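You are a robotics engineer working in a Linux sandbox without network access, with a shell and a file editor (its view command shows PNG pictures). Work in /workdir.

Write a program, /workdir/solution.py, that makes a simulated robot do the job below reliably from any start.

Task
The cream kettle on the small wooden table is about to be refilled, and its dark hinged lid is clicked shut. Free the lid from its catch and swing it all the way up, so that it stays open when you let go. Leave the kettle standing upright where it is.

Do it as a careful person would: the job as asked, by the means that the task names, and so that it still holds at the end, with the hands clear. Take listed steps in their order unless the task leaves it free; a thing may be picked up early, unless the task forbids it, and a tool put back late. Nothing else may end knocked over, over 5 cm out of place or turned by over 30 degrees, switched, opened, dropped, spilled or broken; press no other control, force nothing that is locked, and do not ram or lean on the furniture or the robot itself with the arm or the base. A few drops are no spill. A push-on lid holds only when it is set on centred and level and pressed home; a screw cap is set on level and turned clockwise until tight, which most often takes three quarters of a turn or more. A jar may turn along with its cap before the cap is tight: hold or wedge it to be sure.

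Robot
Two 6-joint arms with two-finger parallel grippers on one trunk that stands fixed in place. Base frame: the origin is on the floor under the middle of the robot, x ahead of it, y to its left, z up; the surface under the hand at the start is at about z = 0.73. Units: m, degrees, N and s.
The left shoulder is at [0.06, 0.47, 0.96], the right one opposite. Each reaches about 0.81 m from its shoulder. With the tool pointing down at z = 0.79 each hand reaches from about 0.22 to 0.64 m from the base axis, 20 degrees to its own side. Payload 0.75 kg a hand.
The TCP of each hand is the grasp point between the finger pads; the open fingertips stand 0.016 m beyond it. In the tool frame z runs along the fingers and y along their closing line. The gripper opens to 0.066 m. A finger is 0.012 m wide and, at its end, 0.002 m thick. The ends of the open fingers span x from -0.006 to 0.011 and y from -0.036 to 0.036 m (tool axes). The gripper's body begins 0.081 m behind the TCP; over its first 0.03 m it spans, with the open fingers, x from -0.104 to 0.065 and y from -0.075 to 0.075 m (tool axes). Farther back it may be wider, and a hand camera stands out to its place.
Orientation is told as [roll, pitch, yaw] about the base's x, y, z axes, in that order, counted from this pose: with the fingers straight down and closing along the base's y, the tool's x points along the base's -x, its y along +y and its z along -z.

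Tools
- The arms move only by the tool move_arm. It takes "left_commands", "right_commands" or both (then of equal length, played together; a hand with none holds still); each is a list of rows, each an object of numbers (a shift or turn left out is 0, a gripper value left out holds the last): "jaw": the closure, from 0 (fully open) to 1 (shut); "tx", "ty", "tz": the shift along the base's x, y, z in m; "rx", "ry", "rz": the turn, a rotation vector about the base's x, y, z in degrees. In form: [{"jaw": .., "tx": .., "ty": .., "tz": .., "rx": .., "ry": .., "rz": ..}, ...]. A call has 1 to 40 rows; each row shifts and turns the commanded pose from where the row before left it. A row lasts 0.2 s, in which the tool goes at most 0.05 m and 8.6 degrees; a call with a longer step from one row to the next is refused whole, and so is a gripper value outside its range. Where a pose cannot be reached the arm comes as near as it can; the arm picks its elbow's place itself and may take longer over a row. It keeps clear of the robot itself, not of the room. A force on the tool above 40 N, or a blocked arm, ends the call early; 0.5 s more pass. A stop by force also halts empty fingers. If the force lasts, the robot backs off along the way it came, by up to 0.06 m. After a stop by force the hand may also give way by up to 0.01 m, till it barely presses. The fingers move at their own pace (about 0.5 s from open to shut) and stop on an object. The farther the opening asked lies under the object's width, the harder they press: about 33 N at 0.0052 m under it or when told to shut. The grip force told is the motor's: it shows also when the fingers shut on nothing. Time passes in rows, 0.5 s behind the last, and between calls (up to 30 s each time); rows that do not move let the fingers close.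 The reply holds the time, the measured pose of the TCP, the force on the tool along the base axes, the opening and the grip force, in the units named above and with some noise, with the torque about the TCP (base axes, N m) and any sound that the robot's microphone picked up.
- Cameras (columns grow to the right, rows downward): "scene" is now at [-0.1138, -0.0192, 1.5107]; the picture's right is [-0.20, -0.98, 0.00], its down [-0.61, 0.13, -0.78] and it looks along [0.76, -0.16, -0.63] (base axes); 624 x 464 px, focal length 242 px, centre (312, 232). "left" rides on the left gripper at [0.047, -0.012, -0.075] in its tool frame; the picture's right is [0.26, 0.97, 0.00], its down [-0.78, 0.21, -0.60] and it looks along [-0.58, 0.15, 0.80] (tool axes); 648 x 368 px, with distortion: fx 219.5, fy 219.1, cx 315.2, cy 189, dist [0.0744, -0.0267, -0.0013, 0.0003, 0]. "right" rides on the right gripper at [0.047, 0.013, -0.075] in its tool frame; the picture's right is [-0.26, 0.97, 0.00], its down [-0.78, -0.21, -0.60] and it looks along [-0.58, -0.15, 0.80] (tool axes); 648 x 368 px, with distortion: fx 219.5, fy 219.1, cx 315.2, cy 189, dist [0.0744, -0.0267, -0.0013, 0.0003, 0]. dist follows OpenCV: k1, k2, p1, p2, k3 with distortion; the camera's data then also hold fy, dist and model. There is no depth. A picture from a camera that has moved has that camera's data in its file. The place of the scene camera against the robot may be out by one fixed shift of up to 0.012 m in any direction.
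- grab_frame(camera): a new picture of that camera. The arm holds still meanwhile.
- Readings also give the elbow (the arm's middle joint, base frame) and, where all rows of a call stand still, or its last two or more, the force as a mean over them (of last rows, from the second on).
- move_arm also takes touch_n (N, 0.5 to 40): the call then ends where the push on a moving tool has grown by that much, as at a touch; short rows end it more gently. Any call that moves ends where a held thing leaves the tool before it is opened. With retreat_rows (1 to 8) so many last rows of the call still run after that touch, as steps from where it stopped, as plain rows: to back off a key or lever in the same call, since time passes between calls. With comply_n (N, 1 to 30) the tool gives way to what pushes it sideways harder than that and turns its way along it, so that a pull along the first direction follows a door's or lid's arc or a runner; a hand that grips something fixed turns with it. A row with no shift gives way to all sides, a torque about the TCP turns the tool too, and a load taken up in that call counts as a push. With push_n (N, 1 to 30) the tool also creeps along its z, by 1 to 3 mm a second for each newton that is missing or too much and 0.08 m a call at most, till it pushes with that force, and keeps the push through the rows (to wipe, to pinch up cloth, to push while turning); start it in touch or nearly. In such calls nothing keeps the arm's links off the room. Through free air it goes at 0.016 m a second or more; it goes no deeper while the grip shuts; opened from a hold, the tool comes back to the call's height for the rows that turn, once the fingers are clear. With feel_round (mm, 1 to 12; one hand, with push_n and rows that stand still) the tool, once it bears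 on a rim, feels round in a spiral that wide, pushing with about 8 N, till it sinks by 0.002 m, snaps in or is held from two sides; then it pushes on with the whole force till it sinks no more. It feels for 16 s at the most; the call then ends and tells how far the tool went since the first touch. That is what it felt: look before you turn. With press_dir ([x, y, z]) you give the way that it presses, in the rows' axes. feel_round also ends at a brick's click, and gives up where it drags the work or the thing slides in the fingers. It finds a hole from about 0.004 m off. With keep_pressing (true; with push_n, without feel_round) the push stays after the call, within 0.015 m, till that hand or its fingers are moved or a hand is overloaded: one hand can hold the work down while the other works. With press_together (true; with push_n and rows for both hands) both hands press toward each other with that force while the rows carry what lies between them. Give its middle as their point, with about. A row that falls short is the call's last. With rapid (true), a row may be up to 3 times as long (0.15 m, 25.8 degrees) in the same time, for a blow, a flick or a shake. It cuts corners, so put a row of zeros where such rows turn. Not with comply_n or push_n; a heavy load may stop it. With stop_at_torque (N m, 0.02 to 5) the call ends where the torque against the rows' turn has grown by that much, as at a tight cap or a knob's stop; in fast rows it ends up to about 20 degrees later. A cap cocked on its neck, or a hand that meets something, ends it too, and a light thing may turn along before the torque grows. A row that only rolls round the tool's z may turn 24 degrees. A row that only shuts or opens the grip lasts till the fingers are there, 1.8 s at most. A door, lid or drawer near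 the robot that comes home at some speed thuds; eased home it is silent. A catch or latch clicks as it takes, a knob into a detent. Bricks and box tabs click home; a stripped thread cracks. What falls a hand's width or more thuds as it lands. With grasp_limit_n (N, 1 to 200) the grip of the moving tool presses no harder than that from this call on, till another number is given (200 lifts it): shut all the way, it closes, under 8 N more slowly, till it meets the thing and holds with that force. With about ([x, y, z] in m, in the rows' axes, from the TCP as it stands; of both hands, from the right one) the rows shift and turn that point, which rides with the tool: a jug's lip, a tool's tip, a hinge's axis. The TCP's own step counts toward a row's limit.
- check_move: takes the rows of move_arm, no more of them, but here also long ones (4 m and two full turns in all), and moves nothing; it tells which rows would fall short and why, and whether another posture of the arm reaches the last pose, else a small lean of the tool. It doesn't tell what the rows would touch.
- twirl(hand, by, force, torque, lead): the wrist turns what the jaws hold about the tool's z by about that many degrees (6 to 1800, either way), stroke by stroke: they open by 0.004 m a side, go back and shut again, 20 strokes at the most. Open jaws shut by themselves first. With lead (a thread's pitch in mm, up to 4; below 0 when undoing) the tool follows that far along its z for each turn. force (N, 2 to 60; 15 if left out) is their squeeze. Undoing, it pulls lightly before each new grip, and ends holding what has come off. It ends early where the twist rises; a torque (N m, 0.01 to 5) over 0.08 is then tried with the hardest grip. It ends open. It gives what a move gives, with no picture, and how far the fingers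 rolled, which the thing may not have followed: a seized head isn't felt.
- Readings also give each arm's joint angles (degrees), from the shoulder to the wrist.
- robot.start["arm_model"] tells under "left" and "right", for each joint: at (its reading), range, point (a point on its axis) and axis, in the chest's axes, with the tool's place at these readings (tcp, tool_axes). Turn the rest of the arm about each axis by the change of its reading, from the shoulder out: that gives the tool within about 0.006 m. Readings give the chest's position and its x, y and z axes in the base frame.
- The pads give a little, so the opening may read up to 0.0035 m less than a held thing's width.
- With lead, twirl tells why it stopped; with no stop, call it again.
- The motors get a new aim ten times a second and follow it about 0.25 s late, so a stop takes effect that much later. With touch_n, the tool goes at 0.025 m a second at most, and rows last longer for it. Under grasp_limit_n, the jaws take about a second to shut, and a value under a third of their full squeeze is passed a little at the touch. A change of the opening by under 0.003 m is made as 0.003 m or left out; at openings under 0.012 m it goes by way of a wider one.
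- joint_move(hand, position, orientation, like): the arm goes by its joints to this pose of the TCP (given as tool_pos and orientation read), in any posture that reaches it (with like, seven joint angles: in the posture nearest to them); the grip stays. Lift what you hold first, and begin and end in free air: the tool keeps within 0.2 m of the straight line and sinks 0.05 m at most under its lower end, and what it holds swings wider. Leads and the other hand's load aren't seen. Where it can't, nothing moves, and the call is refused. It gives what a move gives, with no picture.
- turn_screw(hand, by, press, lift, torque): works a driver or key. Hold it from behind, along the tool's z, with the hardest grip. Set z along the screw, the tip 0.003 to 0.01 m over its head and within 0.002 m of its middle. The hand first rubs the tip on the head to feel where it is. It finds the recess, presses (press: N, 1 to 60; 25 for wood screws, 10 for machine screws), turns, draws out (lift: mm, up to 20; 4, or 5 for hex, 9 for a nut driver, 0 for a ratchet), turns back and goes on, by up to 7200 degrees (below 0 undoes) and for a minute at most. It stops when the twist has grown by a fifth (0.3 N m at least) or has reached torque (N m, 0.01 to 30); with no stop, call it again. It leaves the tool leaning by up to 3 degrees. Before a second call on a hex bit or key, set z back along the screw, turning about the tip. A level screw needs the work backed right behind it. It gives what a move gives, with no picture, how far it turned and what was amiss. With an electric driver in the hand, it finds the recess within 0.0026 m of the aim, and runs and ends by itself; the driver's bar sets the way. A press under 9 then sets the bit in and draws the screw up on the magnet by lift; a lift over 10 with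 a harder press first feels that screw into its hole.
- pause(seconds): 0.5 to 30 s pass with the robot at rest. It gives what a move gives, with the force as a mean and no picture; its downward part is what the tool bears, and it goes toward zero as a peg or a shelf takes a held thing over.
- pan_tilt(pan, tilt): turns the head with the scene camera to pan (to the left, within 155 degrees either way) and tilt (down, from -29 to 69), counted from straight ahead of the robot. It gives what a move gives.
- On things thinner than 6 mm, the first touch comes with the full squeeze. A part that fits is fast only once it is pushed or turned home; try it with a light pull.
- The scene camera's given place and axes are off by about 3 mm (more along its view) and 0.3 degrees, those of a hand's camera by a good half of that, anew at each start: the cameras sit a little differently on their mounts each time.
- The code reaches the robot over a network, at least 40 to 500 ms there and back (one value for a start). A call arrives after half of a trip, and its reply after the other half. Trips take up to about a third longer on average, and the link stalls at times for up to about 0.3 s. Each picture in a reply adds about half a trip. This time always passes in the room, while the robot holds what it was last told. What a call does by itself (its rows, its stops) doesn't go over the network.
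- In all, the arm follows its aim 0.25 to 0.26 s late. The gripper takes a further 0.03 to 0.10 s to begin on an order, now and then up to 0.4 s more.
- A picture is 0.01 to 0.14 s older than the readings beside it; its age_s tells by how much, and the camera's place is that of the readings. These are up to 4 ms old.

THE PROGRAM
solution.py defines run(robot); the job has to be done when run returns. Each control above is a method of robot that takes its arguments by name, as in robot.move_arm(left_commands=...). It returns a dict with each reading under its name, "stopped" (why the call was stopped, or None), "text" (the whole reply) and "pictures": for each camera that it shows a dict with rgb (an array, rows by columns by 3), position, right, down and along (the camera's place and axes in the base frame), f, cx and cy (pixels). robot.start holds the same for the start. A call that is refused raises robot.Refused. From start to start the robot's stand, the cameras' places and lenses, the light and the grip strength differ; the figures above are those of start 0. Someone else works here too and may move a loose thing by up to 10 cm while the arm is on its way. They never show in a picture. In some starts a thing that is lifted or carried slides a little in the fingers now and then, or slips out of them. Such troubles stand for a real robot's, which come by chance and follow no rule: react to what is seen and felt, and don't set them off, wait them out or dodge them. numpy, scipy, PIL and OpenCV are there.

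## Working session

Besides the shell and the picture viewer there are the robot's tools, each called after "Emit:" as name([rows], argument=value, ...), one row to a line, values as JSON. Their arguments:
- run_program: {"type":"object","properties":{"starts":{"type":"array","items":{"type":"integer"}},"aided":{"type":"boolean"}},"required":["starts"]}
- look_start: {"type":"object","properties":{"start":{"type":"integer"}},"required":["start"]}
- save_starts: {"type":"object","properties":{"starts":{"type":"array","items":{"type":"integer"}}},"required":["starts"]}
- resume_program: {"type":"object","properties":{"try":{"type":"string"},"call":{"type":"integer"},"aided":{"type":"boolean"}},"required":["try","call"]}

Start 0 reads:
time: 0.0
left_tool_pos: [0.273, 0.0998, 1.1129]
left_orientation: [0.7, 0.2, 0.0]
left_force: [-0.1, -0.7, 0.8]
left_wrist_torque: [0.06, 0.02, -0.02]
left_grip_width: 0.066
left_grasp_force: 0.1
left_joint angles: [60.1, 16.1, 0.0, 58.2, -0.1, 106.4, 60.1]
left_elbow: [0.1301, 0.348, 1.2321]
right_tool_pos: [0.2726, -0.0997, 1.113]
right_orientation: [-0.5, 0.3, 0.2]
right_force: [-0.2, 0.4, 0.3]
right_wrist_torque: [-0.03, 0.02, 0.03]
right_grip_width: 0.066
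right_grasp_force: 0.1
right_joint angles: [60.1, 16.1, 0.0, 58.3, 0.1, 106.3, 59.9]
right_elbow: [0.1299, -0.348, 1.2319]
chest position: [-0.0001, 0.0001, 0.9599]
chest axes: [[1.0, 0.0, 0.0], [0.0, 1.0, 0.0], [0.0, 0.0, 1.0]]
head pan, tilt: [-11.6, 38.8]
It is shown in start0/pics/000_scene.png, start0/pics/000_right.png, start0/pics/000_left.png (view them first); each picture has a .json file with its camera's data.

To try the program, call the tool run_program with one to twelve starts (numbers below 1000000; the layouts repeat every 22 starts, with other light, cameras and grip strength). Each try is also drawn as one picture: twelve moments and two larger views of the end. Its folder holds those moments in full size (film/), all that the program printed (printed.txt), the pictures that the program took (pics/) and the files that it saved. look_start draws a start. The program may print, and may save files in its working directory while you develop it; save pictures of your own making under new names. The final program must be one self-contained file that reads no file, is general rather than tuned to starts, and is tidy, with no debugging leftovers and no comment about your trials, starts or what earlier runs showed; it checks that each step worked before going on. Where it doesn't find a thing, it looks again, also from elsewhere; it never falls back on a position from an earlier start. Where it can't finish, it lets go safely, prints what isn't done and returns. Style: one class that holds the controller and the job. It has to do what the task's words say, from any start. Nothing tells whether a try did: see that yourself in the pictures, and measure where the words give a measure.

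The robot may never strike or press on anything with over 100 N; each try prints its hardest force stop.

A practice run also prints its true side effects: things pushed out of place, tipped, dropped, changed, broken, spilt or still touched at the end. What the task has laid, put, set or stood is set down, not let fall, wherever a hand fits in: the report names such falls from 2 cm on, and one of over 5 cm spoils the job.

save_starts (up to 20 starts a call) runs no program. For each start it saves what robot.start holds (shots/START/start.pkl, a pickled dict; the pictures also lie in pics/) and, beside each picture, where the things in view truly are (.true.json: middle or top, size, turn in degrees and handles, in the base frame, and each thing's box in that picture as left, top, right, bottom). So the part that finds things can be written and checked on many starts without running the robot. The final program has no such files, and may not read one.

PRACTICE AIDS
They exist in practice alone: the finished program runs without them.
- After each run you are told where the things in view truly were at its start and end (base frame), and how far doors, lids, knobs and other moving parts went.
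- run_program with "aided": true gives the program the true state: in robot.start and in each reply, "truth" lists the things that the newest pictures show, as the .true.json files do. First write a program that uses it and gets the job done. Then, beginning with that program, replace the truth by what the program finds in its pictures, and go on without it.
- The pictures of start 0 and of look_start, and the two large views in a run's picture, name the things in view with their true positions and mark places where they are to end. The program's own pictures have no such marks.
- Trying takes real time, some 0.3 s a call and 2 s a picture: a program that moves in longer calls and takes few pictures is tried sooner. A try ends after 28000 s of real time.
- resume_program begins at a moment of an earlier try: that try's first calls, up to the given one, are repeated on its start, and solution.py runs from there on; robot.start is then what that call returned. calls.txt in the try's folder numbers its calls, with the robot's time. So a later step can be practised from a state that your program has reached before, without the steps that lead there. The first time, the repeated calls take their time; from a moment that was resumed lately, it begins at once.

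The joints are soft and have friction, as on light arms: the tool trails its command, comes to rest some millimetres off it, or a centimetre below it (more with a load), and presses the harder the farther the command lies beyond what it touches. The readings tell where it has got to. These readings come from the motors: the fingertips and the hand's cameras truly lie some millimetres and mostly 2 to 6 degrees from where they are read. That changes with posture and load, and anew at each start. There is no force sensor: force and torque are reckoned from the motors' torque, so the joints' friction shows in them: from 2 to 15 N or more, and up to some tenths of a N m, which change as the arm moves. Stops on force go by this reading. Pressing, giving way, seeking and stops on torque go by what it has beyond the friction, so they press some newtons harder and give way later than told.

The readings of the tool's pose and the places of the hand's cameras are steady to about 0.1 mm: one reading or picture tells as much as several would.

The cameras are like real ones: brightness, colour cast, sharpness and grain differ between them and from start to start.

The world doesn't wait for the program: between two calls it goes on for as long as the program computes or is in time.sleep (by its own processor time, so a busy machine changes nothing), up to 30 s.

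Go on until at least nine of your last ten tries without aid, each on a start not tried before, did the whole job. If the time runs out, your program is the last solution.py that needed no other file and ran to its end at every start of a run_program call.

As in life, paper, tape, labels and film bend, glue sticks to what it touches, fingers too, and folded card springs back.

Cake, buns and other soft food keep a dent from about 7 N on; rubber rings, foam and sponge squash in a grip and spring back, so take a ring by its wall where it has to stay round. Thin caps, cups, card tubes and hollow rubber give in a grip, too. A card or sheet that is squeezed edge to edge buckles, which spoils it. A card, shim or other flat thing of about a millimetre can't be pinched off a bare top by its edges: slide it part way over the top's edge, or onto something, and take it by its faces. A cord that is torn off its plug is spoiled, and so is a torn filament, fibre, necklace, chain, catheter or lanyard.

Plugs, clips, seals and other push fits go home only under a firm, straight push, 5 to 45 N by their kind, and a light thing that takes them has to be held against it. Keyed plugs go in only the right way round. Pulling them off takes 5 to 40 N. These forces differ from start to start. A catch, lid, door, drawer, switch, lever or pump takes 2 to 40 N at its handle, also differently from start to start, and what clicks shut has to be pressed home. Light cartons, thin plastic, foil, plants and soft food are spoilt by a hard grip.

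```bash
cd /workdir; ls -laR . | head -50; cat start0/pics/*.json; nproc; free -g; python3 -c "import cv2, numpy, scipy; print(cv2.__version__, numpy.__version__, scipy.__version__)"
```

```text
.:
total 16
drwxr-xr-x  4 agent agent 4096 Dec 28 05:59 .
drwxr-xr-x 22 root  root  4096 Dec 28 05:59 ..
drwxr-xr-x  2 agent agent 4096 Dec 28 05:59 pics
drwxr-xr-x  3 agent agent 4096 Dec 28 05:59 start0

./pics:
total 8
drwxr-xr-x 2 agent agent 4096 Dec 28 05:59 .
drwxr-xr-x 4 agent agent 4096 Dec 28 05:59 ..

./start0:
total 12
drwxr-xr-x 3 agent agent 4096 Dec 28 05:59 .
drwxr-xr-x 4 agent agent 4096 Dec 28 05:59 ..
drwxr-xr-x 2 agent agent 4096 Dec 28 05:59 pics

./start0/pics:
total 1008
drwxr-xr-x 2 agent agent   4096 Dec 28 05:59 .
drwxr-xr-x 3 agent agent   4096 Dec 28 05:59 ..
-rw-r--r-- 1 agent agent    276 Jan  1  1970 000_left.json
-rw-r--r-- 1 agent agent 333628 Jan  1  1970 000_left.png
-rw-r--r-- 1 agent agent    278 Jan  1  1970 000_right.json
-rw-r--r-- 1 agent agent 285548 Jan  1  1970 000_right.png
-rw-r--r-- 1 agent agent    200 Jan  1  1970 000_scene.json
-rw-r--r-- 1 agent agent 388009 Jan  1  1970 000_scene.png
{"position": [0.2261, 0.0874, 1.1891], "right": [-0.2556, 0.9667, 0.0116], "down": [0.778, 0.1986, 0.5961], "along": [0.5739, 0.1614, -0.8029], "f": 219.5, "cx": 315.2, "cy": 189.0, "fy": 219.1, "dist": [0.0744, -0.0267, -0.0013, 0.0003, 0], "model": "radial", "age_s": 0.116}{"position": [0.2266, -0.0875, 1.1882], "right": [0.2534, 0.9673, -0.0101], "down": [0.7798, -0.198, 0.594], "along": [0.5725, -0.1584, -0.8044], "f": 219.5, "cx": 315.2, "cy": 189.0, "fy": 219.1, "dist": [0.0744, -0.0267, -0.0013, 0.0003, 0], "model": "radial", "age_s": 0.107}{"position": [-0.1138, -0.0192, 1.5107], "right": [-0.2016, -0.9795, 0.0], "down": [-0.6132, 0.1262, -0.7798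], "along": [0.7638, -0.1572, -0.626], "f": 242.4, "cx": 312.0, "cy": 232.0, "age_s": 0.118}2
               total        used        free      shared  buff/cache   available
Mem:               3           0           3           0           0           3
Swap:              0           0           0
4.12.0 2.3.5 1.16.1
```

View /workdir/start0/pics/000_scene.png

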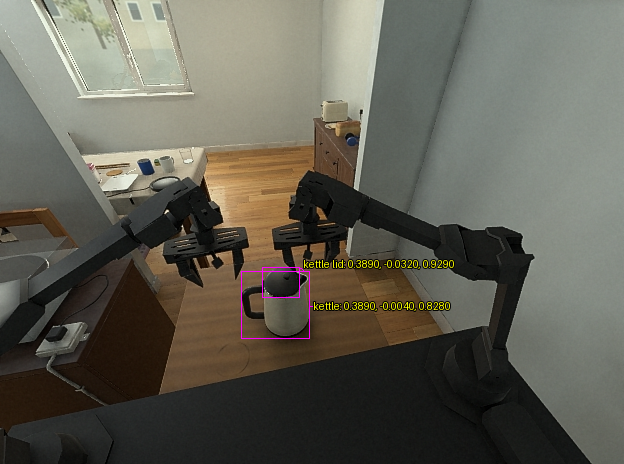

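View /workdir/start0/pics/000_right.png

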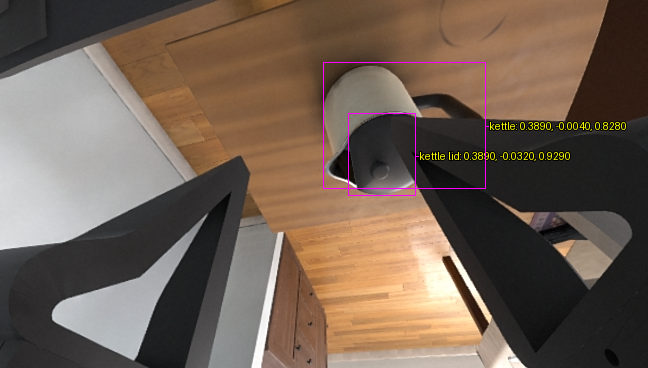

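View /workdir/start0/pics/000_left.png

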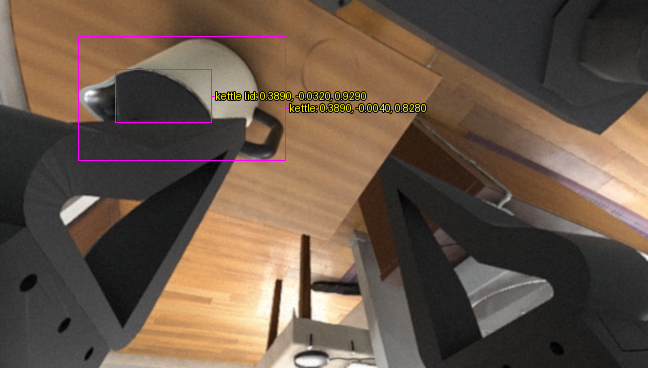

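Emit:
save_starts(starts=[0,1,2,3,4,5,6,7,8,9,10,11,12,13,14,15,16,17,18,19])

```text
shots/0: start.pkl, pics/000_scene.true.json, pics/000_right.true.json, pics/000_left.true.json
shots/1: start.pkl, pics/000_scene.true.json, pics/000_right.true.json, pics/000_left.true.json
shots/2: start.pkl, pics/000_scene.true.json, pics/000_right.true.json, pics/000_left.true.json
shots/3: start.pkl, pics/000_scene.true.json, pics/000_right.true.json, pics/000_left.true.json
shots/4: start.pkl, pics/000_scene.true.json, pics/000_right.true.json, pics/000_left.true.json
shots/5: start.pkl, pics/000_scene.true.json, pics/000_right.true.json, pics/000_left.true.json
shots/6: start.pkl, pics/000_scene.true.json, pics/000_right.true.json, pics/000_left.true.json
shots/7: start.pkl, pics/000_scene.true.json, pics/000_right.true.json, pics/000_left.true.json
shots/8: start.pkl, pics/000_scene.true.json, pics/000_right.true.json, pics/000_left.true.json
shots/9: start.pkl, pics/000_scene.true.json, pics/000_right.true.json, pics/000_left.true.json
shots/10: start.pkl, pics/000_scene.true.json, pics/000_right.true.json, pics/000_left.true.json
shots/11: start.pkl, pics/000_scene.true.json, pics/000_right.true.json, pics/000_left.true.json
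shots/12: start.pkl, pics/000_scene.true.json, pics/000_right.true.json, pics/000_left.true.json
shots/13: start.pkl, pics/000_scene.true.json, pics/000_right.true.json, pics/000_left.true.json
shots/14: start.pkl, pics/000_scene.true.json, pics/000_right.true.json, pics/000_left.true.json
shots/15: start.pkl, pics/000_scene.true.json, pics/000_right.true.json, pics/000_left.true.json
shots/16: start.pkl, pics/000_scene.true.json, pics/000_right.true.json, pics/000_left.true.json
shots/17: start.pkl, pics/000_scene.true.json, pics/000_right.true.json, pics/000_left.true.json
shots/18: start.pkl, pics/000_scene.true.json, pics/000_right.true.json, pics/000_left.true.json
shots/19: start.pkl, pics/000_scene.true.json, pics/000_right.true.json, pics/000_left.true.json
```

```bash
cd /workdir; ls -R shots | head -40; cat shots/0/pics/*.true.json
```

```text
shots:
0
1
10
11
12
13
14
15
16
17
18
19
2
3
4
5
6
7
8
9

shots/0:
pics
start.pkl

shots/0/pics:
000_left.json
000_left.png
000_left.true.json
000_right.json
000_right.png
000_right.true.json
000_scene.json
000_scene.png
000_scene.true.json

shots/1:
pics
start.pkl
{"time_s": 0.0, "things": [{"name": "kettle lid", "centre": [0.389, -0.032, 0.929], "handles": [[0.389, -0.048, 0.952]], "moves": "turns", "axis": [-1.0, 0.0, 0.0], "pivot": [0.389, 0.027, 0.929], "now": -0.0, "shut_open": [0.0, 82.0], "box": [115, 69, 211, 122]}, {"name": "kettle", "centre": [0.389, -0.004, 0.828], "size": [0.219, 0.156, 0.196], "yaw": 90.0, "tilt": 0, "foot_top_z": [0.73, 0.926], "handles": [[0.389, 0.09, 0.843]], "box": [78, 36, 285, 160]}]}{"time_s": 0.0, "things": [{"name": "kettle lid", "centre": [0.389, -0.032, 0.929], "handles": [[0.389, -0.048, 0.952]], "moves": "turns", "axis": [-1.0, 0.0, 0.0], "pivot": [0.389, 0.027, 0.929], "now":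 -0.0, "shut_open": [0.0, 82.0], "box": [348, 113, 415, 195]}, {"name": "kettle", "centre": [0.389, -0.004, 0.828], "size": [0.219, 0.156, 0.196], "yaw": 90.0, "tilt": 0, "foot_top_z": [0.73, 0.926], "handles": [[0.389, 0.09, 0.843]], "box": [323, 62, 485, 188]}]}{"time_s": 0.0, "things": [{"name": "kettle lid", "centre": [0.389, -0.032, 0.929], "handles": [[0.389, -0.048, 0.952]], "moves": "turns", "axis": [-1.0, 0.0, 0.0], "pivot": [0.389, 0.027, 0.929], "now": -0.0, "shut_open": [0.0, 82.0], "box": [262, 267, 299, 297]}, {"name": "kettle", "centre": [0.389, -0.004, 0.828], "size": [0.219, 0.156, 0.196], "yaw": 90.0, "tilt": 0, "foot_top_z": [0.73, 0.926], "handles": [[0.389, 0.09, 0.843]], "box": [241, 271, 309, 338]}]}
```

Emit:
save_starts(starts=[20,21,22,23,24,25,26,27,28,29,30,31,32,33,34,35,36,37,38,39])

```text
shots/20: start.pkl, pics/000_scene.true.json, pics/000_right.true.json, pics/000_left.true.json
shots/21: start.pkl, pics/000_scene.true.json, pics/000_right.true.json, pics/000_left.true.json
shots/22: start.pkl, pics/000_scene.true.json, pics/000_right.true.json, pics/000_left.true.json
shots/23: start.pkl, pics/000_scene.true.json, pics/000_right.true.json, pics/000_left.true.json
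shots/24: start.pkl, pics/000_scene.true.json, pics/000_right.true.json, pics/000_left.true.json
shots/25: start.pkl, pics/000_scene.true.json, pics/000_right.true.json, pics/000_left.true.json
shots/26: start.pkl, pics/000_scene.true.json, pics/000_right.true.json, pics/000_left.true.json
shots/27: start.pkl, pics/000_scene.true.json, pics/000_right.true.json, pics/000_left.true.json
shots/28: start.pkl, pics/000_scene.true.json, pics/000_right.true.json, pics/000_left.true.json
shots/29: start.pkl, pics/000_scene.true.json, pics/000_right.true.json, pics/000_left.true.json
shots/30: start.pkl, pics/000_scene.true.json, pics/000_right.true.json, pics/000_left.true.json
shots/31: start.pkl, pics/000_scene.true.json, pics/000_right.true.json, pics/000_left.true.json
shots/32: start.pkl, pics/000_scene.true.json, pics/000_right.true.json, pics/000_left.true.json
shots/33: start.pkl, pics/000_scene.true.json, pics/000_right.true.json, pics/000_left.true.json
shots/34: start.pkl, pics/000_scene.true.json, pics/000_right.true.json, pics/000_left.true.json
shots/35: start.pkl, pics/000_scene.true.json, pics/000_right.true.json, pics/000_left.true.json
shots/36: start.pkl, pics/000_scene.true.json, pics/000_right.true.json, pics/000_left.true.json
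shots/37: start.pkl, pics/000_scene.true.json, pics/000_right.true.json, pics/000_left.true.json
shots/38: start.pkl, pics/000_scene.true.json, pics/000_right.true.json, pics/000_left.true.json
shots/39: start.pkl, pics/000_scene.true.json, pics/000_right.true.json, pics/000_left.true.json
```

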